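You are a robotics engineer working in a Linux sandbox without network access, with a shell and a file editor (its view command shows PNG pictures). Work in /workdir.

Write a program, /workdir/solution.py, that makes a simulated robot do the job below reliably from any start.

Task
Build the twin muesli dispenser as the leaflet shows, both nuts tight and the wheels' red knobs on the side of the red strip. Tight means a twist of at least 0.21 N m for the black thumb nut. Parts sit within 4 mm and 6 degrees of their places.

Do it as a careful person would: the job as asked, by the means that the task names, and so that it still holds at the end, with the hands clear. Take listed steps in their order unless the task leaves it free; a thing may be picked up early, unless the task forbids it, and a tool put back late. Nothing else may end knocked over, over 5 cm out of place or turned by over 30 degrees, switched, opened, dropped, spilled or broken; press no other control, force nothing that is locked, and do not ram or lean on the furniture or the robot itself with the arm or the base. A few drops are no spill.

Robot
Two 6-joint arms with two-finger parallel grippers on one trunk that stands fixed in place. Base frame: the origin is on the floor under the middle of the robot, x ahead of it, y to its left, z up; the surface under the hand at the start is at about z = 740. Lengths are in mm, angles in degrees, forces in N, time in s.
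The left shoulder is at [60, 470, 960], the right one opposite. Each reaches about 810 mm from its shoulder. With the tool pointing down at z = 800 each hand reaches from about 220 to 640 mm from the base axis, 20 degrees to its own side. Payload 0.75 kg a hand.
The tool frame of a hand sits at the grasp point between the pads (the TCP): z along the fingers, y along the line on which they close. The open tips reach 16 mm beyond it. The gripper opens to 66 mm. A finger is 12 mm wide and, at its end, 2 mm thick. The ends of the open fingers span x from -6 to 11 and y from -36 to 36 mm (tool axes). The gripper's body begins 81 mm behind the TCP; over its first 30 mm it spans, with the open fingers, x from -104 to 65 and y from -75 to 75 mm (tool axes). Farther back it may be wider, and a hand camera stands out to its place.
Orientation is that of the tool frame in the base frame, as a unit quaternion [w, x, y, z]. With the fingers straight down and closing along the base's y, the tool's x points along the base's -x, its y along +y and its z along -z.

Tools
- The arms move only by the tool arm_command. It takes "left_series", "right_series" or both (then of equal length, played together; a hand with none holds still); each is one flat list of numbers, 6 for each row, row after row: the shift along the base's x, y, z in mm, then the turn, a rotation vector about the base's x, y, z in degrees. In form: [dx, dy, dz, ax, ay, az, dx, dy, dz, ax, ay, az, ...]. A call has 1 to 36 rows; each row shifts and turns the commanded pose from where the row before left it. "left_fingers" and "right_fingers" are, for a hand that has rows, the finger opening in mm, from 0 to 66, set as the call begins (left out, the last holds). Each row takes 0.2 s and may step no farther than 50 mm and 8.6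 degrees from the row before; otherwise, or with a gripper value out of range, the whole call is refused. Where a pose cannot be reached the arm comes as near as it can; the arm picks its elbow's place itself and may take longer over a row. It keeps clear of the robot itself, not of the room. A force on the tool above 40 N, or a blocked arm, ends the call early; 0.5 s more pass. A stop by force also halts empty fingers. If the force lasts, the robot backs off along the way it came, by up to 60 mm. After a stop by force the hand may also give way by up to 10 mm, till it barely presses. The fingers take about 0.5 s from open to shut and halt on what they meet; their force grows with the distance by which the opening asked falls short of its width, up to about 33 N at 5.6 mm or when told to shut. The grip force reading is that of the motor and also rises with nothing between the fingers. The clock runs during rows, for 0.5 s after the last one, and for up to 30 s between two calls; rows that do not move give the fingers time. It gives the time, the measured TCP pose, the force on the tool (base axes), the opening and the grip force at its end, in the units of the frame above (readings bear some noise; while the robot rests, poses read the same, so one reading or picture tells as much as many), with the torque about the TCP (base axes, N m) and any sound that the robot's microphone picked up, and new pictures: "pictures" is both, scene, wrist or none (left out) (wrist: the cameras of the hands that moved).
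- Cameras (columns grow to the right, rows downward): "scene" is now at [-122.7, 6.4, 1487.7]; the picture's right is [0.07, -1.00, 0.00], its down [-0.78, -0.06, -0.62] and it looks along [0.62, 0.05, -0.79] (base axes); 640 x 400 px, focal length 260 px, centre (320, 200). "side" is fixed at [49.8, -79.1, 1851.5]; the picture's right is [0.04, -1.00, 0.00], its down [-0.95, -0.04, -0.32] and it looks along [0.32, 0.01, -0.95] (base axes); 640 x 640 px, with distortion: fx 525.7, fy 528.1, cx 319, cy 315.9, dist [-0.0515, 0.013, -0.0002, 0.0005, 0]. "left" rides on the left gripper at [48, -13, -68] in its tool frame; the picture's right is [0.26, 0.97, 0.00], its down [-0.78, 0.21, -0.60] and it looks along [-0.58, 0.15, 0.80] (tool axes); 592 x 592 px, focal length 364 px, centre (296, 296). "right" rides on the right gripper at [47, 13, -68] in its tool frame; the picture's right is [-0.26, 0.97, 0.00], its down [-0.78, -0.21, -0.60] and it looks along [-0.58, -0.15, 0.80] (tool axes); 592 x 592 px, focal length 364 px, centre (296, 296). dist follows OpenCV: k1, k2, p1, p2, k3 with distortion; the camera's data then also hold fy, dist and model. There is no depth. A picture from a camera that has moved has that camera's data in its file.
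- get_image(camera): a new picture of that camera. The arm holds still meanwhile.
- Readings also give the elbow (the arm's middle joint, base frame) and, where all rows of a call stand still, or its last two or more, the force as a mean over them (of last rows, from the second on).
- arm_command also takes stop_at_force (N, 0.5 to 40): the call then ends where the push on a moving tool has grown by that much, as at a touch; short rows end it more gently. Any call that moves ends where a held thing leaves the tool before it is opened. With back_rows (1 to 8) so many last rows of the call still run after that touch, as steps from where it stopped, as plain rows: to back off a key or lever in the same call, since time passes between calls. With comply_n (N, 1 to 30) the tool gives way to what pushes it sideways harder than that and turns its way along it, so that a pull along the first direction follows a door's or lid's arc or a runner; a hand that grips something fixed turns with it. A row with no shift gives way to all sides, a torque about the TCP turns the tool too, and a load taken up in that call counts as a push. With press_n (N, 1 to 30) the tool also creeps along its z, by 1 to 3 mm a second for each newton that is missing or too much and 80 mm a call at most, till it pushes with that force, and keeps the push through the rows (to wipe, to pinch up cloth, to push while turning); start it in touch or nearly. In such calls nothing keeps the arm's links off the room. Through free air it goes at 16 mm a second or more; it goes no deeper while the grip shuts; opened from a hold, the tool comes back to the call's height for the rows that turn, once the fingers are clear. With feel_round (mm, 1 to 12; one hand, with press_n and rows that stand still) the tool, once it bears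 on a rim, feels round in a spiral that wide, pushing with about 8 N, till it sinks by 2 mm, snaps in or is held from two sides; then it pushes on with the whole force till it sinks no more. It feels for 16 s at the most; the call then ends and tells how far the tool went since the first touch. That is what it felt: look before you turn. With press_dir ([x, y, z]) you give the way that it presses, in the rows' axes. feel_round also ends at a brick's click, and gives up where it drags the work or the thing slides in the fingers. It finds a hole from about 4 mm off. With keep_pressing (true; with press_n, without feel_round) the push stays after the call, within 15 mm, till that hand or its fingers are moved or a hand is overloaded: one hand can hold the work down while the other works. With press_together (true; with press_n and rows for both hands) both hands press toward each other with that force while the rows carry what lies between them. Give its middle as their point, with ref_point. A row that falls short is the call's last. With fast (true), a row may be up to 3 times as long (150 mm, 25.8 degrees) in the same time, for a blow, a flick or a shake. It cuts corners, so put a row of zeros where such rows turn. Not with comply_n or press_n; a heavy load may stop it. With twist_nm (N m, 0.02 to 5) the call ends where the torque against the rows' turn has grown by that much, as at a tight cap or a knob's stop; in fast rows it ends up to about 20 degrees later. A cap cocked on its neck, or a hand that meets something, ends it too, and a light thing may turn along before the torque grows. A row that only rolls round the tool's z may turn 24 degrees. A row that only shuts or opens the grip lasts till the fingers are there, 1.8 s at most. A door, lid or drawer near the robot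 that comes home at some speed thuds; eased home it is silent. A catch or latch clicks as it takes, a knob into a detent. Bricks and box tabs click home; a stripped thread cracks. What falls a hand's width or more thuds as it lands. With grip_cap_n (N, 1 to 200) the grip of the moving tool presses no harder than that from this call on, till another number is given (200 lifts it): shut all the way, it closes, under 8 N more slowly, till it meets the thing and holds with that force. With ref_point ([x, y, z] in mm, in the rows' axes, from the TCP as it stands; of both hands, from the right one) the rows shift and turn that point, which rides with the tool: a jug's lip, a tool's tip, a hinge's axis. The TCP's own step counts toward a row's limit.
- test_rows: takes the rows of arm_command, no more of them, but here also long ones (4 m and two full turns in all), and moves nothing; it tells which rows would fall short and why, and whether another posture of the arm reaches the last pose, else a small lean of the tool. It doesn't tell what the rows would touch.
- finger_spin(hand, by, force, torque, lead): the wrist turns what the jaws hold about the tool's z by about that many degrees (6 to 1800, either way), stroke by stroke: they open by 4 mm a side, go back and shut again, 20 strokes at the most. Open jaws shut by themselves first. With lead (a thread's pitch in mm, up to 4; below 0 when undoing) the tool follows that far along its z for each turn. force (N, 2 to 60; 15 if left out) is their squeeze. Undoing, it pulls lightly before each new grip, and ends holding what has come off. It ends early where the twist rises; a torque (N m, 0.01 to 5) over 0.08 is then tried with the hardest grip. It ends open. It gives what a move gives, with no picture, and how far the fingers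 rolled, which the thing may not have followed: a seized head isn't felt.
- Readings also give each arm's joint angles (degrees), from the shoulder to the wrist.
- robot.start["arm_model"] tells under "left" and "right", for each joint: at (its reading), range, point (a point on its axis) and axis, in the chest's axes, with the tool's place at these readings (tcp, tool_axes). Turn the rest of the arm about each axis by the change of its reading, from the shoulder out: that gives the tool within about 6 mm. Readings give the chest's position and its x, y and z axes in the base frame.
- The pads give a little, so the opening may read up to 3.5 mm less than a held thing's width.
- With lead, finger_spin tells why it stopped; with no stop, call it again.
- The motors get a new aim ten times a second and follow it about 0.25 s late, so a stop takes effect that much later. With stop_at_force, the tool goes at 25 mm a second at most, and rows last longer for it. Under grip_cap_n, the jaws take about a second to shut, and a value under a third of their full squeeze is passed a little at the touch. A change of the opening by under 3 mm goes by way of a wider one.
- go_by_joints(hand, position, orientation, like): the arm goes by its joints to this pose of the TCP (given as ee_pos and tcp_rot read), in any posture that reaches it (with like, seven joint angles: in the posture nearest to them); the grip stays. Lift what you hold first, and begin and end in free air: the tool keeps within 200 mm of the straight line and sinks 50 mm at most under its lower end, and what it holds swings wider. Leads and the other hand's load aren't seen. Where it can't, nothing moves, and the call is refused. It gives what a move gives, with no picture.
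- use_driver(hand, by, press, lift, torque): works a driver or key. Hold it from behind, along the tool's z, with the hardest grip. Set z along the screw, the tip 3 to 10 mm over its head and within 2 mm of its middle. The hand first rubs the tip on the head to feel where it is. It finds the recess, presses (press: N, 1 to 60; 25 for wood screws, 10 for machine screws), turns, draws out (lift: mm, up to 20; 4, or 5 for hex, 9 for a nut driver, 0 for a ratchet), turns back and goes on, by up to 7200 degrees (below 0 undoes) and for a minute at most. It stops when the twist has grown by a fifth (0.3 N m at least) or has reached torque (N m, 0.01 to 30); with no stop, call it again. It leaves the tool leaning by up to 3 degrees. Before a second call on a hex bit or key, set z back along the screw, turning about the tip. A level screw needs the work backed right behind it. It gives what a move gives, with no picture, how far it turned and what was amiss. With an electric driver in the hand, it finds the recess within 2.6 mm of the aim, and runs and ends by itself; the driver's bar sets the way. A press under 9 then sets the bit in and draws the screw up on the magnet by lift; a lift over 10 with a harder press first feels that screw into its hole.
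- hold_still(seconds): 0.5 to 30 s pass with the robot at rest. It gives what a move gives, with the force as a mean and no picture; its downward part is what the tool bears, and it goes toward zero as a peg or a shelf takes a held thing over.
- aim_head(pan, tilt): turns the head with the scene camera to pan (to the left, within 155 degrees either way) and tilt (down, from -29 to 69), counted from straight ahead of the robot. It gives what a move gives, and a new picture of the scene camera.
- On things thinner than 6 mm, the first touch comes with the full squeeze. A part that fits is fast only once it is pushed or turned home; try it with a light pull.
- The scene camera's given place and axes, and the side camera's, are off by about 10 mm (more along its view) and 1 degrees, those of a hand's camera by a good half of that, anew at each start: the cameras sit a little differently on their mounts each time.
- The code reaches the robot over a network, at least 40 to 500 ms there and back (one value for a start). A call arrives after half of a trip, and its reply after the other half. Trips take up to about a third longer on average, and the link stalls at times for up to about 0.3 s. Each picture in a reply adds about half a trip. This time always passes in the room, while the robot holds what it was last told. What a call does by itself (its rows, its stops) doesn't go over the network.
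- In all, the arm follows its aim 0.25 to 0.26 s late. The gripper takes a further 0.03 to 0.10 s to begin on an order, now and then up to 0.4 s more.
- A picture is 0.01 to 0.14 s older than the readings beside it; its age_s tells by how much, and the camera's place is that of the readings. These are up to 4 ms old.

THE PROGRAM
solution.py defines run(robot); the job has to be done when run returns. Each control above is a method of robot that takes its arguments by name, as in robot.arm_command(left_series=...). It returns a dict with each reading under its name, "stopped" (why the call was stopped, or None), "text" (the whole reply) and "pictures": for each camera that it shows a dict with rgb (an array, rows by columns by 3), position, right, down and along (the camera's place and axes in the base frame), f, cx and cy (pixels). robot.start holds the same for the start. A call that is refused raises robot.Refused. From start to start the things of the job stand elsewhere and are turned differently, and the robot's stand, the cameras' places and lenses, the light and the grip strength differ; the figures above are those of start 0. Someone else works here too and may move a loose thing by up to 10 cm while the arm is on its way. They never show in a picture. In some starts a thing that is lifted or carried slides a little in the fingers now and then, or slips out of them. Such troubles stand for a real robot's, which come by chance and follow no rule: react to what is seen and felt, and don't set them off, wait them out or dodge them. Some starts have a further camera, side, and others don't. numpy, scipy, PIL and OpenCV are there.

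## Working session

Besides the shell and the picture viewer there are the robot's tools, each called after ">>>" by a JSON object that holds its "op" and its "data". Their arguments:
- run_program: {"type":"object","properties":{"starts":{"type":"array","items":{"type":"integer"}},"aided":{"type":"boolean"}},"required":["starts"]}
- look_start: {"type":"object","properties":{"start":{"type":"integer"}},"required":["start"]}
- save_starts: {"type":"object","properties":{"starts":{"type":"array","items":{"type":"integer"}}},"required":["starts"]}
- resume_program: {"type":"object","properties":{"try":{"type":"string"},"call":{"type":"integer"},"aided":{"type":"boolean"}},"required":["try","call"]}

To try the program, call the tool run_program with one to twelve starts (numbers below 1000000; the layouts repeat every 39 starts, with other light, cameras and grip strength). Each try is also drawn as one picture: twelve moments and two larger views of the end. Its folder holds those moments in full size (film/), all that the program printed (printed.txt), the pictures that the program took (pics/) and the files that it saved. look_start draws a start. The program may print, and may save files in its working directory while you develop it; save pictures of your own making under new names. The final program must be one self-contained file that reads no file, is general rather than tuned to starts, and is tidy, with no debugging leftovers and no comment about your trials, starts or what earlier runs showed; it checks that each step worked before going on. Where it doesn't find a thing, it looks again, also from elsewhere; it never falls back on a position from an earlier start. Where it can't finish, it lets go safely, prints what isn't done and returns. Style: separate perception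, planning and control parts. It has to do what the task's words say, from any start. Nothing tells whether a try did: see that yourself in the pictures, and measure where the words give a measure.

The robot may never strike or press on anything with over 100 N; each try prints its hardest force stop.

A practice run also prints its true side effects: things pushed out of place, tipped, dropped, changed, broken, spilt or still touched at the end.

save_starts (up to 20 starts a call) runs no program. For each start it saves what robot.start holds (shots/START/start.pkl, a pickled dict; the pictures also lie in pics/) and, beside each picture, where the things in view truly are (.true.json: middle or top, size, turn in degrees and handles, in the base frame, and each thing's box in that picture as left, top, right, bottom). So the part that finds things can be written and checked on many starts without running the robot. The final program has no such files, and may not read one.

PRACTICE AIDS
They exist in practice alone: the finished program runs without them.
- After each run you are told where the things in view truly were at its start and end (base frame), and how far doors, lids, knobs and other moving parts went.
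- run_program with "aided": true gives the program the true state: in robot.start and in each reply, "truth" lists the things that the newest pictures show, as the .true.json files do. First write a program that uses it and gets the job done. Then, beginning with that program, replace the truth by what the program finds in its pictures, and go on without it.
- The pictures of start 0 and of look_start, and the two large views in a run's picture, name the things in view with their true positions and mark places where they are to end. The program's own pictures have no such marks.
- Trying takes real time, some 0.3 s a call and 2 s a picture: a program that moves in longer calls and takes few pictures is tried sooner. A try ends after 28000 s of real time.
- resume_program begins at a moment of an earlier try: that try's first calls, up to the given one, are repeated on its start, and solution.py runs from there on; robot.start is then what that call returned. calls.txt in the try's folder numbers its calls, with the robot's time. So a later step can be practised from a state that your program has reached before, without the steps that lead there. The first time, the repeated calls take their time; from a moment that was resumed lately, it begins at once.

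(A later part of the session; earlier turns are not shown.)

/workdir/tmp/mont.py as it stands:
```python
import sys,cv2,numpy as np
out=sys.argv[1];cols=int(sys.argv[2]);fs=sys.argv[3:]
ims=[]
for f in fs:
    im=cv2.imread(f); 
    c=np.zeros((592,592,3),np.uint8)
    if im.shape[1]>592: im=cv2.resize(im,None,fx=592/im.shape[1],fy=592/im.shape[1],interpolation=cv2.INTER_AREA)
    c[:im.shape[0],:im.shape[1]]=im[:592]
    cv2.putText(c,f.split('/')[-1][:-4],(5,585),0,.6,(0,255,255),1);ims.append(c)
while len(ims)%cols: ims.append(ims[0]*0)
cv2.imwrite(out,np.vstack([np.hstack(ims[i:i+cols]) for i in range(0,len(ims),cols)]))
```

>>> {"op": "run_program", "data": {"starts": [39,40,43,44,45,85,86,48,49,52,54,55], "aided": true}}

```text
start 39: the program ran to its end; ended at 1315 s after 392 calls; force stops 0; side effects: none; picture: runs/018_start39/film.png
truly, at the start (base frame, mm): dispenser base middle [411.0, -42.0, 801.0], turned -87.0 degrees; wooden yoke middle [271.0, -24.0, 745.0], turned -89.0 degrees; portion cup middle [283.0, 258.0, 761.0], turned -58.0 degrees; black pillar middle [575.0, -56.0, 780.0], turned 95.0 degrees; wheel chamber middle [370.0, 221.0, 777.0], turned -176.0 degrees; paddle wheel middle [560.0, 228.0, 758.0], turned 3.0 degrees; clear hopper middle [584.0, 365.0, 794.0], turned 18.0 degrees; hopper lid middle [303.0, 436.0, 756.0], turned -79.0 degrees; portion cup middle [305.0, -274.0, 761.0], turned -65.0 degrees; black pillar middle [461.0, -259.0, 780.0], turned 14.0 degrees; wheel chamber middle [541.0, -140.0, 777.0], turned -73.0 degrees; paddle wheel middle [332.0, -361.0, 758.0], turned -107.0 degrees; clear hopper middle [362.0, -462.0, 794.0], turned -92.0 degrees; hopper lid middle [494.0, -346.0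, 756.0], turned -170.0 degrees; black thumb nut middle [568.0, 86.0, 748.0], turned 131.0 degrees; black thumb nut middle [590.0, -354.0, 748.0], turned 163.0 degrees
truly, at the end (base frame, mm): dispenser base middle [410.0, -42.0, 801.0], turned -87.0 degrees; wooden yoke middle [411.0, -41.0, 839.0], turned -87.0 degrees; portion cup middle [408.0, 7.0, 775.0], turned -144.0 degrees; black pillar middle [403.0, 92.0, 794.0], turned 110.0 degrees; wheel chamber middle [409.0, 9.0, 869.0], turned -87.0 degrees; paddle wheel middle [400.0, 8.0, 872.0], turned -87.0 degrees; clear hopper middle [409.0, 10.0, 952.0], turned 3.0 degrees; hopper lid middle [409.0, 9.0, 1014.0], turned -16.0 degrees; portion cup middle [413.0, -91.0, 775.0], turned -54.0 degrees; black pillar middle [418.0, -177.0, 794.0], turned 22.0 degrees; wheel chamber middle [414.0, -91.0, 869.0], turned -86.0 degrees; paddle wheel middle [405.0, -91.0, 872.0], turned -86.0 degrees; clear hopper middle [415.0, -91.0, 952.0], turned -86.0 degrees; hopper lid middle [415.0, -91.0, 1014.0], turned -147.0 degrees; black thumb nut middle [403.0, 93.0, 852.0], turned 104.0 degrees; black thumb nut middle [419.0, -177.0, 852.0], turned 156.0 degrees
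[181] twists 0.29 0.33 0.36 0.39
[278] twists 0.24 0.30 0.33 0.41
[392] The dispenser is built.
calls 392 sim 1315 real 2556 cpu 303

start 40: the program ran to its end; ended at 1605 s after 405 calls; force stops 0; side effects: none; picture: runs/018_start40/film.png
truly, at the start (base frame, mm): dispenser base middle [468.0, -55.0, 801.0], turned -90.0 degrees; wooden yoke middle [337.0, 34.0, 745.0], turned -97.0 degrees; portion cup middle [580.0, 47.0, 761.0], turned 100.0 degrees; black pillar middle [595.0, 245.0, 780.0], turned -70.0 degrees; wheel chamber middle [349.0, 428.0, 777.0], turned -84.0 degrees; paddle wheel middle [353.0, 297.0, 758.0], turned 167.0 degrees; clear hopper middle [651.0, 348.0, 794.0], turned 60.0 degrees; hopper lid middle [462.0, 201.0, 756.0], turned -5.0 degrees; portion cup middle [399.0, -265.0, 761.0], turned 88.0 degrees; black pillar middle [603.0, -556.0, 780.0], turned 151.0 degrees; wheel chamber middle [509.0, -271.0, 777.0], turned 132.0 degrees; paddle wheel middle [317.0, -372.0, 758.0], turned -62.0 degrees; clear hopper middle [570.0, -449.0, 794.0], turned 28.0 degrees; hopper lid middle [405.0, -548.0, 756.0], turned -168.0 degrees; black thumb nut middle [558.0, 161.0, 748.0], turned -171.0 degrees; black thumb nut middle [600.0, -93.0, 748.0], turned -57.0 degrees
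truly, at the end (base frame, mm): dispenser base middle [467.0, -56.0, 801.0], turned -91.0 degrees; wooden yoke middle [468.0, -55.0, 839.0], turned -91.0 degrees; portion cup middle [470.0, -6.0, 775.0], turned 129.0 degrees; black pillar middle [470.0, 80.0, 794.0], turned -90.0 degrees; wheel chamber middle [469.0, -5.0, 869.0], turned -91.0 degrees; paddle wheel middle [458.0, -6.0, 872.0], turned -91.0 degrees; clear hopper middle [469.0, -5.0, 952.0], turned -1.0 degrees; hopper lid middle [469.0, -5.0, 1014.0], turned 64.0 degrees; portion cup middle [468.0, -106.0, 775.0], turned 156.0 degrees; black pillar middle [466.0, -190.0, 794.0], turned -176.0 degrees; wheel chamber middle [468.0, -105.0, 869.0], turned 89.0 degrees; paddle wheel middle [458.0, -105.0, 872.0], turned -91.0 degrees; clear hopper middle [467.0, -105.0, 952.0], turned 89.0 degrees; hopper lid middle [468.0, -104.0, 1014.0], turned -40.0 degrees; black thumb nut middle [470.0, 79.0, 852.0], turned -180.0 degrees; black thumb nut middle [466.0, -191.0, 852.0], turned -100.0 degrees
[182] twists 0.24 0.34 0.38 0.30
[188] Setback: the nut is no longer where it was.
[289] twists 0.26 0.33 0.32 0.36
[405] The dispenser is built.
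calls 405 sim 1605 real 2896 cpu 360

start 43: the program ran to its end; ended at 1362 s after 378 calls; force stops 0; side effects: none; picture: runs/018_start43/film.png
truly, at the start (base frame, mm): dispenser base middle [436.0, 26.0, 801.0], turned -89.0 degrees; wooden yoke middle [285.0, -21.0, 745.0], turned 103.0 degrees; portion cup middle [581.0, 159.0, 761.0], turned -85.0 degrees; black pillar middle [542.0, -70.0, 780.0], turned 178.0 degrees; wheel chamber middle [560.0, 43.0, 777.0], turned 8.0 degrees; paddle wheel middle [313.0, 204.0, 758.0], turned -76.0 degrees; clear hopper middle [586.0, 324.0, 794.0], turned 116.0 degrees; hopper lid middle [457.0, 376.0, 756.0], turned 6.0 degrees; portion cup middle [401.0, -234.0, 761.0], turned -57.0 degrees; black pillar middle [576.0, -170.0, 780.0], turned 67.0 degrees; wheel chamber middle [544.0, -239.0, 777.0], turned -93.0 degrees; paddle wheel middle [297.0, -331.0, 758.0], turned 46.0 degrees; clear hopper middle [523.0, -419.0, 794.0], turned -10.0 degrees; hopper lid middle [360.0, -507.0, 756.0], turned -125.0 degrees; black thumb nut middle [475.0, 241.0, 748.0], turned 89.0 degrees; black thumb nut middle [466.0, -330.0, 748.0], turned 0.0 degrees
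truly, at the end (base frame, mm): dispenser base middle [435.0, 26.0, 801.0], turned -89.0 degrees; wooden yoke middle [436.0, 26.0, 839.0], turned 91.0 degrees; portion cup middle [436.0, 75.0, 775.0], turned -114.0 degrees; black pillar middle [433.0, 161.0, 794.0], turned -81.0 degrees; wheel chamber middle [435.0, 76.0, 869.0], turned 91.0 degrees; paddle wheel middle [425.0, 76.0, 872.0], turned -89.0 degrees; clear hopper middle [435.0, 75.0, 952.0], turned 91.0 degrees; hopper lid middle [436.0, 75.0, 1014.0], turned -72.0 degrees; portion cup middle [438.0, -23.0, 775.0], turned -46.0 degrees; black pillar middle [439.0, -109.0, 794.0], turned 66.0 degrees; wheel chamber middle [436.0, -24.0, 869.0], turned -89.0 degrees; paddle wheel middle [427.0, -24.0, 872.0], turned -89.0 degrees; clear hopper middle [437.0, -24.0, 952.0], turned 1.0 degrees; hopper lid middle [437.0, -24.0, 1014.0], turned -153.0 degrees; black thumb nut middle [434.0, 161.0, 852.0], turned 88.0 degrees; black thumb nut middle [439.0, -109.0, 852.0], turned -68.0 degrees
[172] twists 0.30 0.34 0.32 0.37
[261] twists 0.28 0.38 0.32 0.35
[378] The dispenser is built.
calls 378 sim 1362 real 2741 cpu 349

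start 44: the program ran to its end; ended at 1756 s after 424 calls; force stops 0; side effects: none; picture: runs/018_start44/film.png
truly, at the start (base frame, mm): dispenser base middle [497.0, 57.0, 801.0], turned -91.0 degrees; wooden yoke middle [336.0, 103.0, 745.0], turned -92.0 degrees; portion cup middle [639.0, 133.0, 761.0], turned 55.0 degrees; black pillar middle [642.0, 279.0, 780.0], turned -85.0 degrees; wheel chamber middle [648.0, 345.0, 777.0], turned 114.0 degrees; paddle wheel middle [341.0, 335.0, 758.0], turned 97.0 degrees; clear hopper middle [575.0, 505.0, 794.0], turned 140.0 degrees; hopper lid middle [402.0, 483.0, 756.0], turned -66.0 degrees; portion cup middle [496.0, -237.0, 761.0], turned -63.0 degrees; black pillar middle [317.0, -209.0, 780.0], turned 1.0 degrees; wheel chamber middle [621.0, -74.0, 777.0], turned 177.0 degrees; paddle wheel middle [591.0, -301.0, 758.0], turned -3.0 degrees; clear hopper middle [718.0, -316.0, 794.0], turned -44.0 degrees; hopper lid middle [543.0, -458.0, 756.0], turned 37.0 degrees; black thumb nut middle [480.0, 318.0, 748.0], turned -37.0 degrees; black thumb nut middle [424.0, -466.0, 748.0], turned -95.0 degrees
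truly, at the end (base frame, mm): dispenser base middle [496.0, 57.0, 801.0], turned -92.0 degrees; wooden yoke middle [497.0, 56.0, 839.0], turned -92.0 degrees; portion cup middle [499.0, 106.0, 775.0], turned 81.0 degrees; black pillar middle [501.0, 191.0, 794.0], turned -56.0 degrees; wheel chamber middle [499.0, 106.0, 869.0], turned 88.0 degrees; paddle wheel middle [490.0, 106.0, 872.0], turned -92.0 degrees; clear hopper middle [499.0, 107.0, 952.0], turned 88.0 degrees; hopper lid middle [499.0, 106.0, 1014.0], turned -39.0 degrees; portion cup middle [494.0, 7.0, 775.0], turned -69.0 degrees; black pillar middle [491.0, -78.0, 794.0], turned -29.0 degrees; wheel chamber middle [495.0, 6.0, 869.0], turned -92.0 degrees; paddle wheel middle [487.0, 7.0, 872.0], turned -92.0 degrees; clear hopper middle [495.0, 7.0, 952.0], turned -2.0 degrees; hopper lid middle [495.0, 7.0, 1014.0], turned 5.0 degrees; black thumb nut middle [501.0, 192.0, 852.0], turned -71.0 degrees; black thumb nut middle [492.0, -78.0, 852.0], turned 82.0 degrees
[90] Setback: the yoke does not sit right.
[197] twists 0.15 0.33 0.35 0.34
[313] twists 0.22 0.34 0.32 0.35
[424] The dispenser is built.
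calls 424 sim 1756 real 3141 cpu 427

start 45: the program ran to its end; ended at 1529 s after 382 calls; force stops 0; side effects: none; picture: runs/018_start45/film.png
truly, at the start (base frame, mm): dispenser base middle [474.0, 56.0, 801.0], turned -83.0 degrees; wooden yoke middle [323.0, 46.0, 745.0], turned -91.0 degrees; portion cup middle [318.0, 277.0, 761.0], turned -60.0 degrees; black pillar middle [616.0, 60.0, 780.0], turned -166.0 degrees; wheel chamber middle [524.0, 297.0, 777.0], turned -98.0 degrees; paddle wheel middle [364.0, 393.0, 758.0], turned 108.0 degrees; clear hopper middle [667.0, 345.0, 794.0], turned -147.0 degrees; hopper lid middle [465.0, 537.0, 756.0], turned 121.0 degrees; portion cup middle [488.0, -191.0, 761.0], turned -71.0 degrees; black pillar middle [598.0, -298.0, 780.0], turned 170.0 degrees; wheel chamber middle [709.0, -335.0, 777.0], turned 104.0 degrees; paddle wheel middle [333.0, -178.0, 758.0], turned -152.0 degrees; clear hopper middle [588.0, -221.0, 794.0], turned 4.0 degrees; hopper lid middle [420.0, -307.0, 756.0], turned 9.0 degrees; black thumb nut middle [552.0, 428.0, 748.0], turned 5.0 degrees; black thumb nut middle [410.0, -223.0, 748.0], turned 114.0 degrees
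truly, at the end (base frame, mm): dispenser base middle [469.0, 54.0, 801.0], turned -85.0 degrees; wooden yoke middle [470.0, 54.0, 839.0], turned -85.0 degrees; portion cup middle [465.0, 103.0, 775.0], turned 5.0 degrees; black pillar middle [458.0, 189.0, 794.0], turned 119.0 degrees; wheel chamber middle [465.0, 104.0, 869.0], turned -85.0 degrees; paddle wheel middle [456.0, 103.0, 872.0], turned -85.0 degrees; clear hopper middle [466.0, 103.0, 952.0], turned -175.0 degrees; hopper lid middle [466.0, 103.0, 1014.0], turned 126.0 degrees; portion cup middle [475.0, 4.0, 775.0], turned -6.0 degrees; black pillar middle [481.0, -81.0, 794.0], turned 135.0 degrees; wheel chamber middle [473.0, 4.0, 869.0], turned 95.0 degrees; paddle wheel middle [463.0, 4.0, 872.0], turned -85.0 degrees; clear hopper middle [474.0, 5.0, 952.0], turned 5.0 degrees; hopper lid middle [474.0, 5.0, 1014.0], turned -86.0 degrees; black thumb nut middle [457.0, 188.0, 852.0], turned -49.0 degrees; black thumb nut middle [482.0, -81.0, 852.0], turned 109.0 degrees
[173] twists 0.32 0.33 0.34 0.40
[264] twists 0.30 0.36 0.34 0.40
[382] The dispenser is built.
calls 382 sim 1529 real 2780 cpu 326

start 85: the program ran to its end; ended at 1609 s after 442 calls; force stops 0; side effects: none; picture: runs/018_start85/film.png
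truly, at the start (base frame, mm): dispenser base middle [466.0, -33.0, 801.0], turned -84.0 degrees; wooden yoke middle [320.0, -135.0, 745.0], turned 86.0 degrees; portion cup middle [328.0, 99.0, 761.0], turned -149.0 degrees; black pillar middle [435.0, 329.0, 780.0], turned 91.0 degrees; wheel chamber middle [517.0, 437.0, 777.0], turned -62.0 degrees; paddle wheel middle [354.0, 240.0, 758.0], turned -98.0 degrees; clear hopper middle [654.0, 252.0, 794.0], turned -3.0 degrees; hopper lid middle [498.0, 206.0, 756.0], turned -179.0 degrees; portion cup middle [300.0, -426.0, 761.0], turned 175.0 degrees; black pillar middle [446.0, -254.0, 780.0], turned -90.0 degrees; wheel chamber middle [526.0, -260.0, 777.0], turned -125.0 degrees; paddle wheel middle [447.0, -349.0, 758.0], turned -90.0 degrees; clear hopper middle [608.0, -552.0, 794.0], turned 47.0 degrees; hopper lid middle [441.0, -526.0, 756.0], turned -64.0 degrees; black thumb nut middle [486.0, 319.0, 748.0], turned -68.0 degrees; black thumb nut middle [627.0, -132.0, 748.0], turned -65.0 degrees
truly, at the end (base frame, mm): dispenser base middle [465.0, -34.0, 801.0], turned -84.0 degrees; wooden yoke middle [465.0, -34.0, 839.0], turned 96.0 degrees; portion cup middle [461.0, 16.0, 775.0], turned -144.0 degrees; black pillar middle [452.0, 101.0, 794.0], turned 67.0 degrees; wheel chamber middle [460.0, 15.0, 869.0], turned -84.0 degrees; paddle wheel middle [450.0, 14.0, 872.0], turned -84.0 degrees; clear hopper middle [459.0, 16.0, 952.0], turned -84.0 degrees; hopper lid middle [460.0, 16.0, 1014.0], turned -123.0 degrees; portion cup middle [471.0, -83.0, 775.0], turned -29.0 degrees; black pillar middle [480.0, -168.0, 794.0], turned -79.0 degrees; wheel chamber middle [470.0, -84.0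, 869.0], turned -84.0 degrees; paddle wheel middle [460.0, -85.0, 872.0], turned -84.0 degrees; clear hopper middle [470.0, -85.0, 952.0], turned 96.0 degrees; hopper lid middle [470.0, -84.0, 1014.0], turned 42.0 degrees; black thumb nut middle [452.0, 101.0, 852.0], turned 78.0 degrees; black thumb nut middle [479.0, -168.0, 852.0], turned -97.0 degrees
[178] twists 0.32 0.31 0.37 0.35
[269] twists 0.29 0.35 0.34 0.41
[325] Setback: the hopper is not where it was.
[366] Setback: the hopper does not go in.
[442] The dispenser is built.
calls 442 sim 1609 real 3143 cpu 427

start 86: the program ran to its end; ended at 1657 s after 443 calls; force stops 0; side effects: none; picture: runs/018_start86/film.png
truly, at the start (base frame, mm): dispenser base middle [486.0, -59.0, 801.0], turned -91.0 degrees; wooden yoke middle [327.0, -26.0, 745.0], turned -93.0 degrees; portion cup middle [464.0, 200.0, 761.0], turned 68.0 degrees; black pillar middle [471.0, 276.0, 780.0], turned -95.0 degrees; wheel chamber middle [618.0, 168.0, 777.0], turned -97.0 degrees; paddle wheel middle [328.0, 238.0, 758.0], turned -95.0 degrees; clear hopper middle [486.0, 393.0, 794.0], turned -32.0 degrees; hopper lid middle [354.0, 375.0, 756.0], turned -52.0 degrees; portion cup middle [367.0, -238.0, 761.0], turned 97.0 degrees; black pillar middle [541.0, -374.0, 780.0], turned -99.0 degrees; wheel chamber middle [461.0, -300.0, 777.0], turned -72.0 degrees; paddle wheel middle [419.0, -409.0, 758.0], turned -100.0 degrees; clear hopper middle [632.0, -393.0, 794.0], turned -75.0 degrees; hopper lid middle [401.0, -553.0, 756.0], turned 141.0 degrees; black thumb nut middle [674.0, 250.0, 748.0], turned -36.0 degrees; black thumb nut middle [599.0, -201.0, 748.0], turned 12.0 degrees
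truly, at the end (base frame, mm): dispenser base middle [485.0, -59.0, 801.0], turned -90.0 degrees; wooden yoke middle [486.0, -58.0, 839.0], turned -90.0 degrees; portion cup middle [487.0, -9.0, 775.0], turned -12.0 degrees; black pillar middle [487.0, 76.0, 794.0], turned -109.0 degrees; wheel chamber middle [487.0, -9.0, 869.0], turned -91.0 degrees; paddle wheel middle [477.0, -9.0, 872.0], turned -91.0 degrees; clear hopper middle [488.0, -9.0, 952.0], turned -1.0 degrees; hopper lid middle [489.0, -10.0, 1014.0], turned 13.0 degrees; portion cup middle [486.0, -108.0, 775.0], turned 26.0 degrees; black pillar middle [485.0, -194.0, 794.0], turned -73.0 degrees; wheel chamber middle [487.0, -108.0, 869.0], turned -90.0 degrees; paddle wheel middle [477.0, -109.0, 872.0], turned -90.0 degrees; clear hopper middle [487.0, -109.0, 952.0], turned 0.0 degrees; hopper lid middle [487.0, -108.0, 1014.0], turned 120.0 degrees; black thumb nut middle [487.0, 76.0, 852.0], turned -140.0 degrees; black thumb nut middle [485.0, -194.0, 852.0], turned 12.0 degrees
[25] Setback: the cup is not where it was.
[51] Setback: the left arm was stopped (stopped in row 8 (left hand): the held thing left the tool; the commanded p
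[78] Setback: the right arm was stopped (stopped in row 8 (right hand): the held thing left the tool; the commanded
[220] twists 0.28 0.31 0.37 0.38
[307] twists 0.30 0.35 0.34 0.33
[374] Setback: the hopper is not where it was.
[443] The dispenser is built.
calls 443 sim 1657 real 3107 cpu 427

start 48: the program ran to its end; ended at 1408 s after 398 calls; force stops 0; side effects: none; picture: runs/018_start48/film.png
truly, at the start (base frame, mm): dispenser base middle [482.0, 30.0, 801.0], turned -90.0 degrees; wooden yoke middle [307.0, 43.0, 745.0], turned -89.0 degrees; portion cup middle [583.0, 253.0, 761.0], turned 160.0 degrees; black pillar middle [586.0, 323.0, 780.0], turned -140.0 degrees; wheel chamber middle [467.0, 281.0, 777.0], turned -57.0 degrees; paddle wheel middle [290.0, 279.0, 758.0], turned -6.0 degrees; clear hopper middle [532.0, 424.0, 794.0], turned 48.0 degrees; hopper lid middle [351.0, 497.0, 756.0], turned 178.0 degrees; portion cup middle [546.0, -221.0, 761.0], turned 93.0 degrees; black pillar middle [352.0, -171.0, 780.0], turned -99.0 degrees; wheel chamber middle [443.0, -226.0, 777.0], turned 170.0 degrees; paddle wheel middle [337.0, -241.0, 758.0], turned -112.0 degrees; clear hopper middle [718.0, -297.0, 794.0], turned 146.0 degrees; hopper lid middle [372.0, -462.0, 756.0], turned 136.0 degrees; black thumb nut middle [617.0, 7.0, 748.0], turned 5.0 degrees; black thumb nut middle [557.0, -395.0, 748.0], turned 144.0 degrees
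truly, at the end (base frame, mm): dispenser base middle [482.0, 30.0, 801.0], turned -90.0 degrees; wooden yoke middle [483.0, 29.0, 839.0], turned -90.0 degrees; portion cup middle [483.0, 79.0, 775.0], turned 170.0 degrees; black pillar middle [483.0, 165.0, 794.0], turned -146.0 degrees; wheel chamber middle [483.0, 79.0, 869.0], turned -90.0 degrees; paddle wheel middle [475.0, 79.0, 872.0], turned -90.0 degrees; clear hopper middle [483.0, 79.0, 952.0], turned -1.0 degrees; hopper lid middle [483.0, 78.0, 1014.0], turned 39.0 degrees; portion cup middle [483.0, -19.0, 775.0], turned 74.0 degrees; black pillar middle [483.0, -106.0, 794.0], turned -109.0 degrees; wheel chamber middle [483.0, -21.0, 869.0], turned 90.0 degrees; paddle wheel middle [473.0, -21.0, 872.0], turned -90.0 degrees; clear hopper middle [483.0, -21.0, 952.0], turned 180.0 degrees; hopper lid middle [484.0, -21.0, 1014.0], turned 76.0 degrees; black thumb nut middle [483.0, 165.0, 852.0], turned 166.0 degrees; black thumb nut middle [483.0, -105.0, 852.0], turned 167.0 degrees
[191] twists 0.19 0.28 0.30 0.35
[279] twists 0.26 0.34 0.33 0.38
[398] The dispenser is built.
calls 398 sim 1408 real 2755 cpu 333

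start 49: the program ran to its end; ended at 2286 s after 553 calls; force stops 0; side effects: none; picture: runs/018_start49/film.png
truly, at the start (base frame, mm): dispenser base middle [519.0, -77.0, 801.0], turned 120.0 degrees; wooden yoke middle [348.0, -70.0, 745.0], turned -90.0 degrees; portion cup middle [499.0, 146.0, 761.0], turned -144.0 degrees; black pillar middle [285.0, 70.0, 780.0], turned 85.0 degrees; wheel chamber middle [592.0, 150.0, 777.0], turned -2.0 degrees; paddle wheel middle [396.0, 161.0, 758.0], turned 55.0 degrees; clear hopper middle [650.0, 371.0, 794.0], turned 169.0 degrees; hopper lid middle [440.0, 332.0, 756.0], turned -88.0 degrees; portion cup middle [433.0, -300.0, 761.0], turned -81.0 degrees; black pillar middle [516.0, -277.0, 780.0], turned -92.0 degrees; wheel chamber middle [527.0, -361.0, 777.0], turned 46.0 degrees; paddle wheel middle [572.0, -493.0, 758.0], turned -123.0 degrees; clear hopper middle [703.0, -369.0, 794.0], turned -139.0 degrees; hopper lid middle [323.0, -466.0, 756.0], turned -77.0 degrees; black thumb nut middle [301.0, 209.0, 748.0], turned 133.0 degrees; black thumb nut middle [327.0, -337.0, 748.0], turned -149.0 degrees
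truly, at the end (base frame, mm): dispenser base middle [518.0, -77.0, 801.0], turned 120.0 degrees; wooden yoke middle [518.0, -78.0, 839.0], turned -60.0 degrees; portion cup middle [493.0, -35.0, 775.0], turned 166.0 degrees; black pillar middle [450.0, 39.0, 794.0], turned 96.0 degrees; wheel chamber middle [493.0, -35.0, 869.0], turned -59.0 degrees; paddle wheel middle [502.0, -30.0, 872.0], turned -59.0 degrees; clear hopper middle [493.0, -36.0, 952.0], turned 121.0 degrees; hopper lid middle [493.0, -36.0, 1014.0], turned 133.0 degrees; portion cup middle [544.0, -121.0, 775.0], turned -111.0 degrees; black pillar middle [586.0, -194.0, 794.0], turned -63.0 degrees; wheel chamber middle [543.0, -121.0, 869.0], turned 120.0 degrees; paddle wheel middle [552.0, -116.0, 872.0], turned 121.0 degrees; clear hopper middle [543.0, -121.0, 952.0], turned -150.0 degrees; hopper lid middle [543.0, -121.0, 1014.0], turned -133.0 degrees; black thumb nut middle [450.0, 39.0, 852.0], turned 116.0 degrees; black thumb nut middle [585.0, -194.0, 852.0], turned 80.0 degrees
[199] twists 0.26 0.32 0.39 0.38
[301] twists 0.26 0.32 0.33 0.36
[356] Setback: the left arm was stopped (stopped in row 17 (left hand): the held thing left the tool; the commanded 
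[465] Setback: a wheel has left its place.
[506] Setback: no loose wheel is in sight.
[553] The dispenser is built.
calls 553 sim 2286 real 4114 cpu 736

start 52: the program ran to its end; ended at 1508 s after 403 calls; force stops 0; side effects: none; picture: runs/018_start52/film.png
truly, at the start (base frame, mm): dispenser base middle [462.0, -53.0, 801.0], turned 93.0 degrees; wooden yoke middle [345.0, -75.0, 745.0], turned -92.0 degrees; portion cup middle [368.0, 173.0, 761.0], turned -86.0 degrees; black pillar middle [289.0, 187.0, 780.0], turned 9.0 degrees; wheel chamber middle [450.0, 291.0, 777.0], turned 54.0 degrees; paddle wheel middle [461.0, 186.0, 758.0], turned 145.0 degrees; clear hopper middle [531.0, 408.0, 794.0], turned -175.0 degrees; hopper lid middle [353.0, 271.0, 756.0], turned -1.0 degrees; portion cup middle [577.0, -341.0, 761.0], turned 60.0 degrees; black pillar middle [419.0, -345.0, 780.0], turned 23.0 degrees; wheel chamber middle [316.0, -384.0, 777.0], turned 45.0 degrees; paddle wheel middle [603.0, -61.0, 758.0], turned 149.0 degrees; clear hopper middle [636.0, -486.0, 794.0], turned -100.0 degrees; hopper lid middle [435.0, -540.0, 756.0], turned 30.0 degrees; black thumb nut middle [612.0, 39.0, 748.0], turned 26.0 degrees; black thumb nut middle [432.0, -283.0, 748.0], turned 22.0 degrees
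truly, at the end (base frame, mm): dispenser base middle [461.0, -54.0, 801.0], turned 93.0 degrees; wooden yoke middle [461.0, -53.0, 839.0], turned -87.0 degrees; portion cup middle [458.0, -5.0, 775.0], turned 158.0 degrees; black pillar middle [453.0, 81.0, 794.0], turned -9.0 degrees; wheel chamber middle [458.0, -3.0, 869.0], turned 93.0 degrees; paddle wheel middle [468.0, -3.0, 872.0], turned 93.0 degrees; clear hopper middle [458.0, -4.0, 952.0], turned 93.0 degrees; hopper lid middle [458.0, -4.0, 1014.0], turned -117.0 degrees; portion cup middle [463.0, -103.0, 775.0], turned 104.0 degrees; black pillar middle [467.0, -188.0, 794.0], turned 47.0 degrees; wheel chamber middle [463.0, -104.0, 869.0], turned 93.0 degrees; paddle wheel middle [473.0, -103.0, 872.0], turned 93.0 degrees; clear hopper middle [463.0, -104.0, 952.0], turned -87.0 degrees; hopper lid middle [463.0, -104.0, 1014.0], turned 132.0 degrees; black thumb nut middle [453.0, 81.0, 852.0], turned 39.0 degrees; black thumb nut middle [467.0, -189.0, 852.0], turned 6.0 degrees
[20] Setback: the wheel is not seen in the hand.
[46] Setback: the cup is not where it was.
[195] twists 0.30 0.33 0.32 0.38
[293] twists 0.25 0.33 0.34 0.35
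[403] The dispenser is built.
calls 403 sim 1508 real 2899 cpu 395

start 54: the program ran to its end; ended at 1413 s after 392 calls; force stops 0; side effects: none; picture: runs/018_start54/film.png
truly, at the start (base frame, mm): dispenser base middle [481.0, 36.0, 801.0], turned -89.0 degrees; wooden yoke middle [326.0, -13.0, 745.0], turned -98.0 degrees; portion cup middle [358.0, 210.0, 761.0], turned -172.0 degrees; black pillar middle [576.0, 328.0, 780.0], turned -177.0 degrees; wheel chamber middle [613.0, 60.0, 777.0], turned -26.0 degrees; paddle wheel middle [356.0, 327.0, 758.0], turned -87.0 degrees; clear hopper middle [604.0, 485.0, 794.0], turned -120.0 degrees; hopper lid middle [451.0, 458.0, 756.0], turned -128.0 degrees; portion cup middle [360.0, -294.0, 761.0], turned 103.0 degrees; black pillar middle [466.0, -284.0, 780.0], turned -39.0 degrees; wheel chamber middle [621.0, -209.0, 777.0], turned -5.0 degrees; paddle wheel middle [541.0, -266.0, 758.0], turned -172.0 degrees; clear hopper middle [573.0, -488.0, 794.0], turned 83.0 degrees; hopper lid middle [459.0, -482.0, 756.0], turned 168.0 degrees; black thumb nut middle [304.0, 406.0, 748.0], turned 147.0 degrees; black thumb nut middle [610.0, -72.0, 748.0], turned -36.0 degrees
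truly, at the end (base frame, mm): dispenser base middle [476.0, 35.0, 801.0], turned -91.0 degrees; wooden yoke middle [477.0, 35.0, 839.0], turned -91.0 degrees; portion cup middle [478.0, 83.0, 775.0], turned -142.0 degrees; black pillar middle [479.0, 170.0, 794.0], turned 162.0 degrees; wheel chamber middle [478.0, 85.0, 869.0], turned -90.0 degrees; paddle wheel middle [469.0, 84.0, 872.0], turned -90.0 degrees; clear hopper middle [478.0, 85.0, 952.0], turned 180.0 degrees; hopper lid middle [478.0, 85.0, 1014.0], turned -108.0 degrees; portion cup middle [477.0, -14.0, 775.0], turned 62.0 degrees; black pillar middle [474.0, -100.0, 794.0], turned -29.0 degrees; wheel chamber middle [475.0, -15.0, 869.0], turned -91.0 degrees; paddle wheel middle [466.0, -15.0, 872.0], turned -91.0 degrees; clear hopper middle [476.0, -15.0, 952.0], turned 89.0 degrees; hopper lid middle [476.0, -14.0, 1014.0], turned 118.0 degrees; black thumb nut middle [479.0, 170.0, 852.0], turned 34.0 degrees; black thumb nut middle [475.0, -100.0, 852.0], turned 132.0 degrees
[197] twists 0.30 0.30 0.36 0.36
[284] twists 0.22 0.33 0.35 0.40
[392] The dispenser is built.
calls 392 sim 1413 real 2799 cpu 351

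start 55: the program ran to its end; ended at 1457 s after 405 calls; force stops 0; side effects: none; picture: runs/018_start55/film.png
truly, at the start (base frame, mm): dispenser base middle [459.0, -32.0, 801.0], turned -90.0 degrees; wooden yoke middle [321.0, 37.0, 745.0], turned -83.0 degrees; portion cup middle [554.0, 360.0, 761.0], turned -45.0 degrees; black pillar middle [599.0, -127.0, 780.0], turned -89.0 degrees; wheel chamber middle [594.0, 159.0, 777.0], turned 28.0 degrees; paddle wheel middle [371.0, 289.0, 758.0], turned -67.0 degrees; clear hopper middle [488.0, 222.0, 794.0], turned -163.0 degrees; hopper lid middle [374.0, 469.0, 756.0], turned 174.0 degrees; portion cup middle [296.0, -205.0, 761.0], turned -85.0 degrees; black pillar middle [537.0, -330.0, 780.0], turned -116.0 degrees; wheel chamber middle [591.0, -201.0, 777.0], turned -37.0 degrees; paddle wheel middle [436.0, -270.0, 758.0], turned 178.0 degrees; clear hopper middle [622.0, -439.0, 794.0], turned 149.0 degrees; hopper lid middle [417.0, -480.0, 756.0], turned -24.0 degrees; black thumb nut middle [360.0, 375.0, 748.0], turned 177.0 degrees; black thumb nut middle [303.0, -483.0, 748.0], turned 105.0 degrees
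truly, at the end (base frame, mm): dispenser base middle [458.0, -32.0, 801.0], turned -90.0 degrees; wooden yoke middle [459.0, -32.0, 839.0], turned -90.0 degrees; portion cup middle [459.0, 17.0, 775.0], turned -75.0 degrees; black pillar middle [459.0, 103.0, 794.0], turned -95.0 degrees; wheel chamber middle [460.0, 19.0, 869.0], turned 90.0 degrees; paddle wheel middle [450.0, 18.0, 872.0], turned -91.0 degrees; clear hopper middle [459.0, 18.0, 952.0], turned 180.0 degrees; hopper lid middle [459.0, 18.0, 1014.0], turned -116.0 degrees; portion cup middle [458.0, -82.0, 775.0], turned -15.0 degrees; black pillar middle [457.0, -167.0, 794.0], turned -97.0 degrees; wheel chamber middle [458.0, -82.0, 869.0], turned -90.0 degrees; paddle wheel middle [448.0, -82.0, 872.0], turned -90.0 degrees; clear hopper middle [457.0, -82.0, 952.0], turned 180.0 degrees; hopper lid middle [457.0, -82.0, 1014.0], turned -43.0 degrees; black thumb nut middle [459.0, 103.0, 852.0], turned 117.0 degrees; black thumb nut middle [457.0, -167.0, 852.0], turned 113.0 degrees
[184] twists 0.31 0.33 0.33 0.37
[279] twists 0.29 0.33 0.34 0.36
[405] The dispenser is built.
calls 405 sim 1457 real 2865 cpu 358
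```

```bash
cd /workdir; cat tmp/nutturn.py | head -30; sed -i 's/runs\/01[0-9]_/runs\/018_/' tmp/nutturn.py; python tmp/nutturn.py 2>&1 | tail -26 | cut -c1-160; echo; awk '/^\[3(4[6-9]|5|6[0-9]|7[0-9])/' runs/018_start49/log.txt | cut -c1-200 | head -60
```

```text
import pickle,re,sys,glob,numpy as np
for d in sorted(glob.glob('runs/016_*')):
    L=open(d+'/log.txt').read().split('\n'); T=pickle.load(open(d+'/truth.pkl','rb'))
    segs=[];cur=None
    for l in L:
        m=re.match(r'\[(\d+) ',l)
        if not m: continue
        n=int(m.group(1))
        if 'TIGHTEN' in l: cur=dict(start=n,rows=[],desc=l[l.index('TIGHTEN'):][:34]);segs.append(cur)
        elif 'STATE' in l and cur is not None and 'end' not in cur: cur['end']=n
        elif 'SCREW' in l:
            m=re.search(r'SCREW (\d+) -> roll (\S+) twist (\S+) op (\S+) (\[.*\])?',l)
            cur['rows'].append((n,float(m.group(1)),float(m.group(2)),float(m.group(3)),m.group(5)))
    for s in segs:
        ys=[(r[0],eval(r[4])[0]) for r in s['rows'] if r[4] and eval(r[4])]
        if not ys: continue
        # locate the nut
        n0=ys[0][0]; nut=[t for t in T[n0] if 'nut' in t['name'] and t['yaw']==ys[0][1]][0]; c=np.array(nut['centre'])
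        def yaw(n):
            c_=[t for t in T[n] if 'nut' in t['name'] and np.linalg.norm(np.array(t['centre'])-c)<30]
            return (c_[0]['yaw'],c_[0]['centre'][2]) if c_ else None
        seq=[(n,yaw(n)) for n in sorted(T) if s['start']<=n<=s.get('end',9999) and yaw(n)]
        tot=0
        for (a,ya),(b,yb) in zip(seq,seq[1:]):
            cmd=sum(min(r[1],abs(r[2])) for r in s['rows'] if a<r[0]<=b)
            dy=ya[0]-yb[0]; dy+=360*round((cmd-dy)/360); tot+=dy
        print(d[-7:],s['desc'],s['start'],s.get('end'),'total',tot,'z',seq[0][1][1],seq[-1][1][1],'last',[r[3] for r in s['rows'][-8:]])
print(nut)
start39 TIGHTEN left tilt 0 angle 288 q [  99 183 total 2179.0 z 860.0 852.0 last [0.18, 0.26, 0.28, 0.27, 0.29, 0.33, 0.36, 0.39]
start39 TIGHTEN right tilt 0 angle 288 q [ 200 280 total 2195.0 z 860.0 852.0 last [0.17, 0.19, 0.26, 0.27, 0.24, 0.3, 0.33, 0.41]
start40 TIGHTEN left tilt 0 angle 288 q [  104 184 total 2177.0 z 860.0 852.0 last [0.15, 0.19, 0.24, 0.24, 0.24, 0.34, 0.38, 0.3]
start40 TIGHTEN right tilt 0 angle 288 q [ 209 291 total 2194.0 z 860.0 852.0 last [0.11, 0.16, 0.19, 0.28, 0.26, 0.33, 0.32, 0.36]
start43 TIGHTEN left tilt 0 angle 288 q [  93 174 total 2192.0 z 860.0 852.0 last [0.08, 0.17, 0.21, 0.23, 0.3, 0.34, 0.32, 0.37]
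start43 TIGHTEN right tilt 0 angle 288 q [ 192 263 total 2178.0 z 860.0 852.0 last [0.12, 0.07, 0.19, 0.28, 0.28, 0.38, 0.32, 0.35]
start44 TIGHTEN left tilt 0 angle 288 q [  126 199 total 2177.0 z 860.0 852.0 last [0.06, 0.09, 0.05, 0.16, 0.15, 0.33, 0.35, 0.34]
start44 TIGHTEN right tilt 8 angle 144 q [ 213 315 total 2325.0 z 860.0 852.0 last [0.05, 0.13, 0.19, 0.28, 0.22, 0.34, 0.32, 0.35]
start45 TIGHTEN left tilt 0 angle 288 q [  97 175 total 2179.0 z 860.0 852.0 last [0.18, 0.2, 0.24, 0.23, 0.32, 0.33, 0.34, 0.4]
start45 TIGHTEN right tilt 0 angle 288 q [ 189 266 total 2201.0 z 860.0 852.0 last [0.09, 0.18, 0.18, 0.28, 0.3, 0.36, 0.34, 0.4]
start48 TIGHTEN left tilt 0 angle 288 q [  103 193 total 2179.0 z 860.0 852.0 last [0.24, 0.23, 0.19, 0.07, 0.19, 0.28, 0.3, 0.35]
start48 TIGHTEN right tilt 0 angle 288 q [ 209 281 total 2177.0 z 860.0 852.0 last [0.07, 0.1, 0.03, 0.27, 0.26, 0.34, 0.33, 0.38]
start49 TIGHTEN right tilt 16 angle 136 q  104 201 total 2180.0 z 860.0 852.0 last [0.01, 0.0, 0.08, 0.23, 0.26, 0.32, 0.39, 0.38]
start49 TIGHTEN left tilt 0 angle 288 q [  220 303 total 2467.0 z 860.0 852.0 last [0.26, 0.26, 0.28, 0.29, 0.26, 0.32, 0.33, 0.36]
start52 TIGHTEN right tilt 0 angle 288 q [ 121 197 total 2179.0 z 860.0 852.0 last [0.19, 0.2, 0.27, 0.31, 0.3, 0.33, 0.32, 0.38]
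start52 TIGHTEN left tilt 0 angle 288 q [  212 295 total 2176.0 z 860.0 852.0 last [0.17, 0.25, 0.24, 0.27, 0.25, 0.33, 0.34, 0.35]
start54 TIGHTEN left tilt 0 angle 288 q [  123 199 total 2201.0 z 860.0 852.0 last [0.04, 0.08, 0.12, 0.14, 0.3, 0.3, 0.36, 0.36]
start54 TIGHTEN right tilt 0 angle 288 q [ 214 286 total 2265.0 z 860.0 852.0 last [0.05, 0.12, 0.14, 0.23, 0.22, 0.33, 0.35, 0.4]
start55 TIGHTEN left tilt 0 angle 288 q [  107 186 total 2194.0 z 860.0 852.0 last [0.13, 0.03, 0.23, 0.3, 0.31, 0.33, 0.33, 0.37]
start55 TIGHTEN right tilt 0 angle 288 q [ 203 281 total 2190.0 z 860.0 852.0 last [0.2, 0.21, 0.22, 0.32, 0.29, 0.33, 0.34, 0.36]
start85 TIGHTEN left tilt 0 angle 288 q [  92 180 total 2350.0 z 860.0 852.0 last [0.05, 0.1, 0.17, 0.26, 0.32, 0.31, 0.37, 0.35]
start85 TIGHTEN right tilt 0 angle 288 q [ 199 271 total 2177.0 z 860.0 852.0 last [0.04, 0.15, 0.12, 0.27, 0.29, 0.35, 0.34, 0.41]
start86 TIGHTEN left tilt 8 angle 144 q [- 129 222 total 2252.0 z 860.0 852.0 last [0.07, 0.19, 0.2, 0.25, 0.28, 0.31, 0.37, 0.38]
start86 TIGHTEN right tilt 0 angle 288 q [ 238 309 total 2208.0 z 860.0 852.0 last [0.11, 0.22, 0.21, 0.29, 0.3, 0.35, 0.34, 0.33]
{'name': 'black thumb nut', 'centre': [485.0, -194.0, 859.0], 'size': [30.0, 30.0, 17.0], 'yaw': 173.0, 'tilt': 0, 'foot_top_z': [851.0, 868.0]}

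[35 161s]  look l cup 0.70/177/10 cha 0.65/85/0  togo[-0.7 -0.4 -1.1  0.2  0.  -0.3] F[-0. -0. -1.] op 65.9  0.2s
[346 1224s]  look r *whe 0.91/37/1 hop 0.94/242/1 cha 0.82/124/4 cha 0.90/19/3  off[ 0.4 -0.2 11.5 -0.2  0.4 -0.1] inhand[ 0.2  0.1  1.5  1.6  1.1 -0. ] F[13.  5. -1.] op 28.4  0.9s
[346 1224s]   PRESS wheel to 15.0  -> h 11.5 [11.3 11.7]
[348 1230s]  look r cha 0.90/164/6 hop 0.94/272/1 whe 0.88/39/11 yok 0.75/25/6  F[-0. -1. -2.] op 46.6  1.1s
[348 1230s] PLACED wheel  [ 0.2 -0.  -0.1 16.2  9.3  1.5]
[348 1230s] STATE install the wheel at +50 mm along the base
[350 1241s]  look l whe 0.80/124/1 bas 0.87/53/3  F[ 1. -1. -1.] op 46.0  0.5s
[350 1241s] PICK wheel left [397.3 163.5 758.7] lean 0 tilt 0 drop 0 q [-40.2  37.7  78.8  -2.9  64.1  -7.6]
[351 1244s]  look l whe 0.74/120/1 bas 0.85/46/1  togo[ -0.4  -0.3 -28.6   0.2   0.3  -0.1] F[-0. -1. -1.] op 46.0  0.6s
[352 1247s]  look l whe 0.65/119/2 bas 0.83/42/1  togo[ 0.1 -0.4  1.4 -0.1 -0.1  0.1] F[-1. -1. -2.] op 46.0  0.5s
[353 1249s]  look l whe 0.64/119/0 bas 0.81/42/0  togo[-0.2 -0.6  0.1 -0.2 -0.1  0.2] F[-3.  2. -1.] op 46.0  0.1s
[355 1254s]  look l *whe 0.72/99/3 bas 0.87/20/1  inhand[ 0.   0.2  0.7 -1.   0.7 -1.3] F[ 6. -5. -2.] op 28.8  0.4s
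[356 1259s] TEXT arm_command stopped in row 17 (left hand): the held thing left the tool; the commanded pose is now the measured one | stopped: stopped in row 17 (left hand): the held thing left the t
[356 1259s] PRINT Setback: the left arm was stopped (stopped in row 17 (left hand): the held thing left the tool; the commanded 
[356 1259s] STATE clear_hands
[360 1267s] GLIMPSE ['wheel [624. 208. 759.] 0']
[360 1267s]   TRUE [('paddle wheel', [625.0, 212.0, 758.0], -157.0, 180), ('paddle wheel', [552.0, -116.0, 872.0], 121.0, 27)]
[361 1273s]  look l bas 0.71/165/1 yok 0.86/193/3 cha 0.84/295/11 hop 0.98/146/0  togo[ 227.9  115.4 -209.1    9.1    4.8   -3.8] F[ 3. -2. -1.] op 65.5 unsure ['wheel'] 1.0s
[363 1283s]  look r bas 0.78/321/4 yok 0.86/177/2 cha 0.89/333/4 hop 0.96/272/2 whe 0.81/80/0  togo[ 212.2  341.  -213.9   -0.     0.  -126.4] F[-0.  0. -0.] op 66.2  2.2s
[363 1283s] PREPARE None 2s
[363 1283s] STATE install the wheel at +50 mm along the base
[365 1297s]  look l whe 0.78/119/2 hop 1.05/29/2  togo[ 28.5   2.8 -48.9  18.4 -24.7   7. ] F[ 4. -3. -1.] op 45.7  0.5s
[365 1297s] PICK wheel left [626.  213.6 758.6] lean 60 tilt 31 drop 0 q [-33.3  48.8  65.5  24.7  44.4  17.4]
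[366 1300s]  look l whe 0.71/116/1 hop 1.01/22/0  togo[ 14.2  -0.3 -23.7  -0.1   0.1   0.1] F[ 5. -3. -2.] op 45.7  0.6s
[367 1303s]  look l whe 0.62/107/1  togo[ 0.3  1.7 -0.9 -0.2  0.   0.3] F[-6.  3.  0.] op 45.7  0.5s
[368 1305s]  look l whe 0.62/108/6  togo[-1.3  1.7 -1.8  0.2  0.5  0.2] F[ 7. -4. -2.] op 45.7  0.4s
[369 1307s]  look l whe 0.65/109/0  togo[ 0.3 -2.   0.1 -0.4 -0.2 -0.2] F[-2.  0.  0.] op 45.7  0.4s
[371 1312s]  look l *whe 0.77/84/6  inhand[-1.2  0.2  0.7  2.2  1.2 -1.7] F[-2.  1. -1.] op 28.6  0.6s
[372 1319s]  look l WIDE(0.45) *whe 0.77/85/0 cha 0.88/68/1 cha 0.91/39/2 whe 0.51/13/1  off[ 0.1 -0.1 72.   1.7 -1.7  2.3] inhand[-1.1  0.2  0.8  1.7 -2.1 -1.5] F[ 3. -3. -0.] op 28.6  1.4s
[373 1323s]  look l *whe 0.76/85/0 cha 0.85/68/0 whe 0.74/22/1 cha 0.93/57/2  off[ 0.3  2.3 61.3 -0.   0.1  0.2] inhand[-1.1  0.2  0.7  1.7 -2.1 -1.5] F[ 2. -2. -2.] op 28.6  1.0s
[374 1326s]  look l *whe 0.76/85/0 cha 0.83/68/1 cha 0.93/60/0 whe 0.68/25/0  off[ 0.4  1.  58.7  0.3  0.1 -0.1] inhand[-1.1  0.2  0.7  1.6 -2.1 -1.5] F[ 3. -2. -0.] op 28.6  0.8s
[375 1330s]  look l *whe 0.76/85/0 cha 0.85/67/1 whe 0.62/28/1 cha 0.90/63/1  off[-0.5  1.1 46.2  0.3  0.2 -0.2] inhand[-1.1  0.3  0.8  1.6 -2.1 -1.5] F[-2. -0. -2.] op 28.6  0.8s
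[375 1330s]   PRESS wheel to 48.2  -> h 46.2 [46.2 46.2]
[376 1334s]  look l WIDE(0.67) *whe 0.74/25/1 cha 0.80/118/3 whe 0.84/13/1  off[-0.2  1.4  2.4 -0.1  2.8 -2.7] inhand[-0.8 -0.   0.5  0.3  1.7 -0.7] F[ 5. -4.  0.] op 28.6  1.1s
[376 1334s]   PRESS wheel to -2.5  -> h 2.4 [1.3 3.6]
[377 1338s]  look l *whe 0.75/60/5 WIDE(0.59) cha 0.87/93/4 whe 0.83/19/4 cha 0.81/34/0  off[ 0.2  0.9 17.9 -0.4 -1.  -0.5] inhand[-0.5  0.2  0.2  0.4  0.8 -1.1] F[-2.  3. -1.] op 28.6  1.5s
[378 1341s]  look l *whe 0.78/52/1 cha 0.85/97/8 whe 0.79/21/0 cha 0.85/29/0  off[ 0.4  0.9 15.1  0.1 -0.2 -0. ] inhand[-0.5  0.2  0.3  0.4  0.7 -1.2] F[-5.  5. -2.] op 28.6  0.8s
[379 1344s]  look l WIDE(0.62) *whe 0.90/29/0 WIDE(0.52) cha 0.80/116/11 cha 0.77/17/3  off[ 1.4 -0.3  1.8  0.3 -2.5  0.9] inhand[-0.6  0.2 -0.5  0.4 -2.3 -1.3] F[ 4. -5. -1.] op 28.6  1.7s
[379 1344s]   PRESS wheel to 4.6  -> h 1.8 [2.8 0.8]
```

```bash
cd /workdir; awk '/^\[3(8[0-3]) /' runs/018_start49/log.txt | cut -c1-200; awk '/^\[(46[0-9]|47[0-2]|50[0-9]|51[0-2]|54[0-9]|55[0-9]) /' runs/018_start49/log.txt | cut -c1-170; python tmp/mont.py tmp/m.png 3 runs/018_start49/o381.jpg runs/018_start49/o463.jpg runs/018_start49/o465.jpg
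```

```text
[381 1351s]  look l WIDE(0.59) cha 0.82/143/25 whe 0.92/46/13 yok 0.98/16/3  F[ 0.  0. -2.] op 46.5  1.3s
[381 1351s] PLACED wheel  [  0.2  -0.2   0.4 -17.1 -11.5   1.3]
[381 1351s] STATE install the hopper at -50 mm along the base
[383 1362s]  look r hop 0.75/462/11 bas 0.74/81/1 pil 0.66/48/2  F[-6.  0. -1.] op 26.1  0.8s
[383 1362s] PICK hopper right [ 703.6 -367.6  794. ] lean 0 tilt 20 drop 0.0 q [  6.5  49.   44.8  12.9  73.5 -51.8]
[460 1663s]  look l *lid 0.65/138/0 hop 0.94/33/1 hop 0.58/90/1 MISS:cha2 lid 0.70/37/2  off[-0.5  0.4  0.6 -0.4 -0.1 -0.2] inhand[ 1.1  0.1  0.5 -0.2  0.2  0.4] F[-1.  3
[460 1663s]   PRESS lid to -2.5  -> h 0.6 [0.6]
[462 1668s]  look l hop 1.03/73/1 hop 0.70/84/5 lid 0.78/172/2  F[ 4. -5.  2.] op 42.4  0.8s
[462 1668s] PLACED lid  [-0.3  0.2  0.6  0.   0.1 -0.2]
[463 1672s]  look l bas 0.82/134/2 hop 0.77/314/5 hop 0.91/90/2 yok 0.83/63/1 cha 0.77/82/1 lid 0.82/183/1 MISS:cha3 whe 0.61/90/2 lid 0.83/152/0 nut 0.85/35/0  F[ 7. -7.
[465 1682s]  look r bas 0.80/325/2 hop 0.73/276/3 hop 0.63/297/5 yok 0.89/224/5 cha 0.81/100/3 cha 0.80/141/3 lid 0.88/179/1 lid 0.88/142/1 MISS:whe2 whe 0.53/54/0 cup 0.
[465 1682s] PRINT Setback: a wheel has left its place.
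[465 1682s] STATE clear_hands
[467 1693s]  look r bas 0.80/343/1 hop 0.65/286/2 yok 0.89/234/3  F[-1. -1. -2.] op 65.8  1.0s
[468 1700s]  look r bas 0.88/299/4 hop 0.72/200/2 hop 0.91/146/0 whe 0.63/48/1  F[5. 2. 1.] op 65.8  1.1s
[469 1703s] GLIMPSE ['wheel NONE']
[469 1703s]   TRUE [('paddle wheel', [502.0, -30.0, 872.0], -59.0, 99), ('paddle wheel', [552.0, -116.0, 872.0], 121.0, 27)]
[471 1714s]  look l bas 0.72/176/1 hop 0.83/316/6 yok 0.80/191/0  F[ 7. -8.  1.] op 65.8 unsure ['wheel'] 0.9s
[501 1946s]  look l   F[-1.  0. -2.] op 65.8 unsure ['wheel'] 1.8s
[502 1950s]  look l   F[-6. -1. -2.] op 65.8 unsure ['wheel'] 11.7s
[503 1965s]  look l   F[ 1.  1. -0.] op 65.8 unsure ['wheel'] 2.6s
[505 1975s]  look r bas 0.81/341/2 hop 0.66/286/1 yok 0.90/234/2  F[1. 1. 1.] op 65.8  0.7s
[506 1982s]  look r bas 0.87/223/2 hop 0.70/204/1 hop 0.89/149/0 whe 0.64/51/1  F[-2. -1. -3.] op 65.8  1.0s
[506 1982s] PREPARE None 0s
[506 1982s] STATE install the wheel at -50 mm along the base
[506 1982s] PRINT Setback: no loose wheel is in sight.
[506 1982s] STATE clear_hands
[508 1993s]  look r bas 0.80/340/2 hop 0.69/281/1 yok 0.89/235/2  F[2. 2. 1.] op 65.8  0.8s
[509 2000s]  look r bas 0.88/230/0 hop 0.70/205/1 hop 0.90/146/0  F[-0.  0. -3.] op 65.8  1.2s
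[510 2003s] GLIMPSE ['wheel NONE']
[510 2003s]   TRUE [('paddle wheel', [502.0, -30.0, 872.0], -59.0, 99), ('paddle wheel', [552.0, -116.0, 872.0], 121.0, 27)]
[540 2213s]  look l   F[ 2. -1.  0.] op 65.8 unsure ['wheel'] 5.5s
[542 2224s]  look r   F[ 1. -1.  0.] op 65.8 unsure ['wheel'] 2.0s
[544 2232s]  look l   F[-5. -1. -3.] op 65.8 unsure ['wheel'] 0.3s
[545 2236s]  look l   F[15.  4.  3.] op 65.8 unsure ['wheel'] 12.3s
[546 2252s]  look l   F[ 0.  1. -0.] op 65.8 unsure ['wheel'] 0.6s
[548 2259s]  look r bas 0.81/342/2 hop 0.67/286/1 yok 0.89/235/2 whe 0.51/70/2  F[-2. -1. -2.] op 65.8  1.1s
[548 2259s] PLACED wheel  [ 0.7  0.2 -0.8 19.4 11.2 -0.3]
[548 2259s] PREPARE None 0s
[550 2269s]  look l bas 0.85/135/1 hop 0.80/301/3 hop 0.88/94/2 yok 0.82/75/0 cha 0.74/87/1 lid 0.83/183/0 MISS:cha1 whe 0.62/89/1 lid 0.82/152/0 nut 0.82/45/0  F[-2.  1.
[552 2279s]  look r bas 0.78/323/1 hop 0.78/304/2 yok 0.90/225/2 hop 0.68/288/1 cha 0.80/105/2 cha 0.81/139/2 lid 0.90/188/0 lid 0.84/145/0 whe 0.57/55/0 cup 0.88/63/1 cu
[552 2279s] STATE clear_hands
[553 2286s] PRINT The dispenser is built.
```

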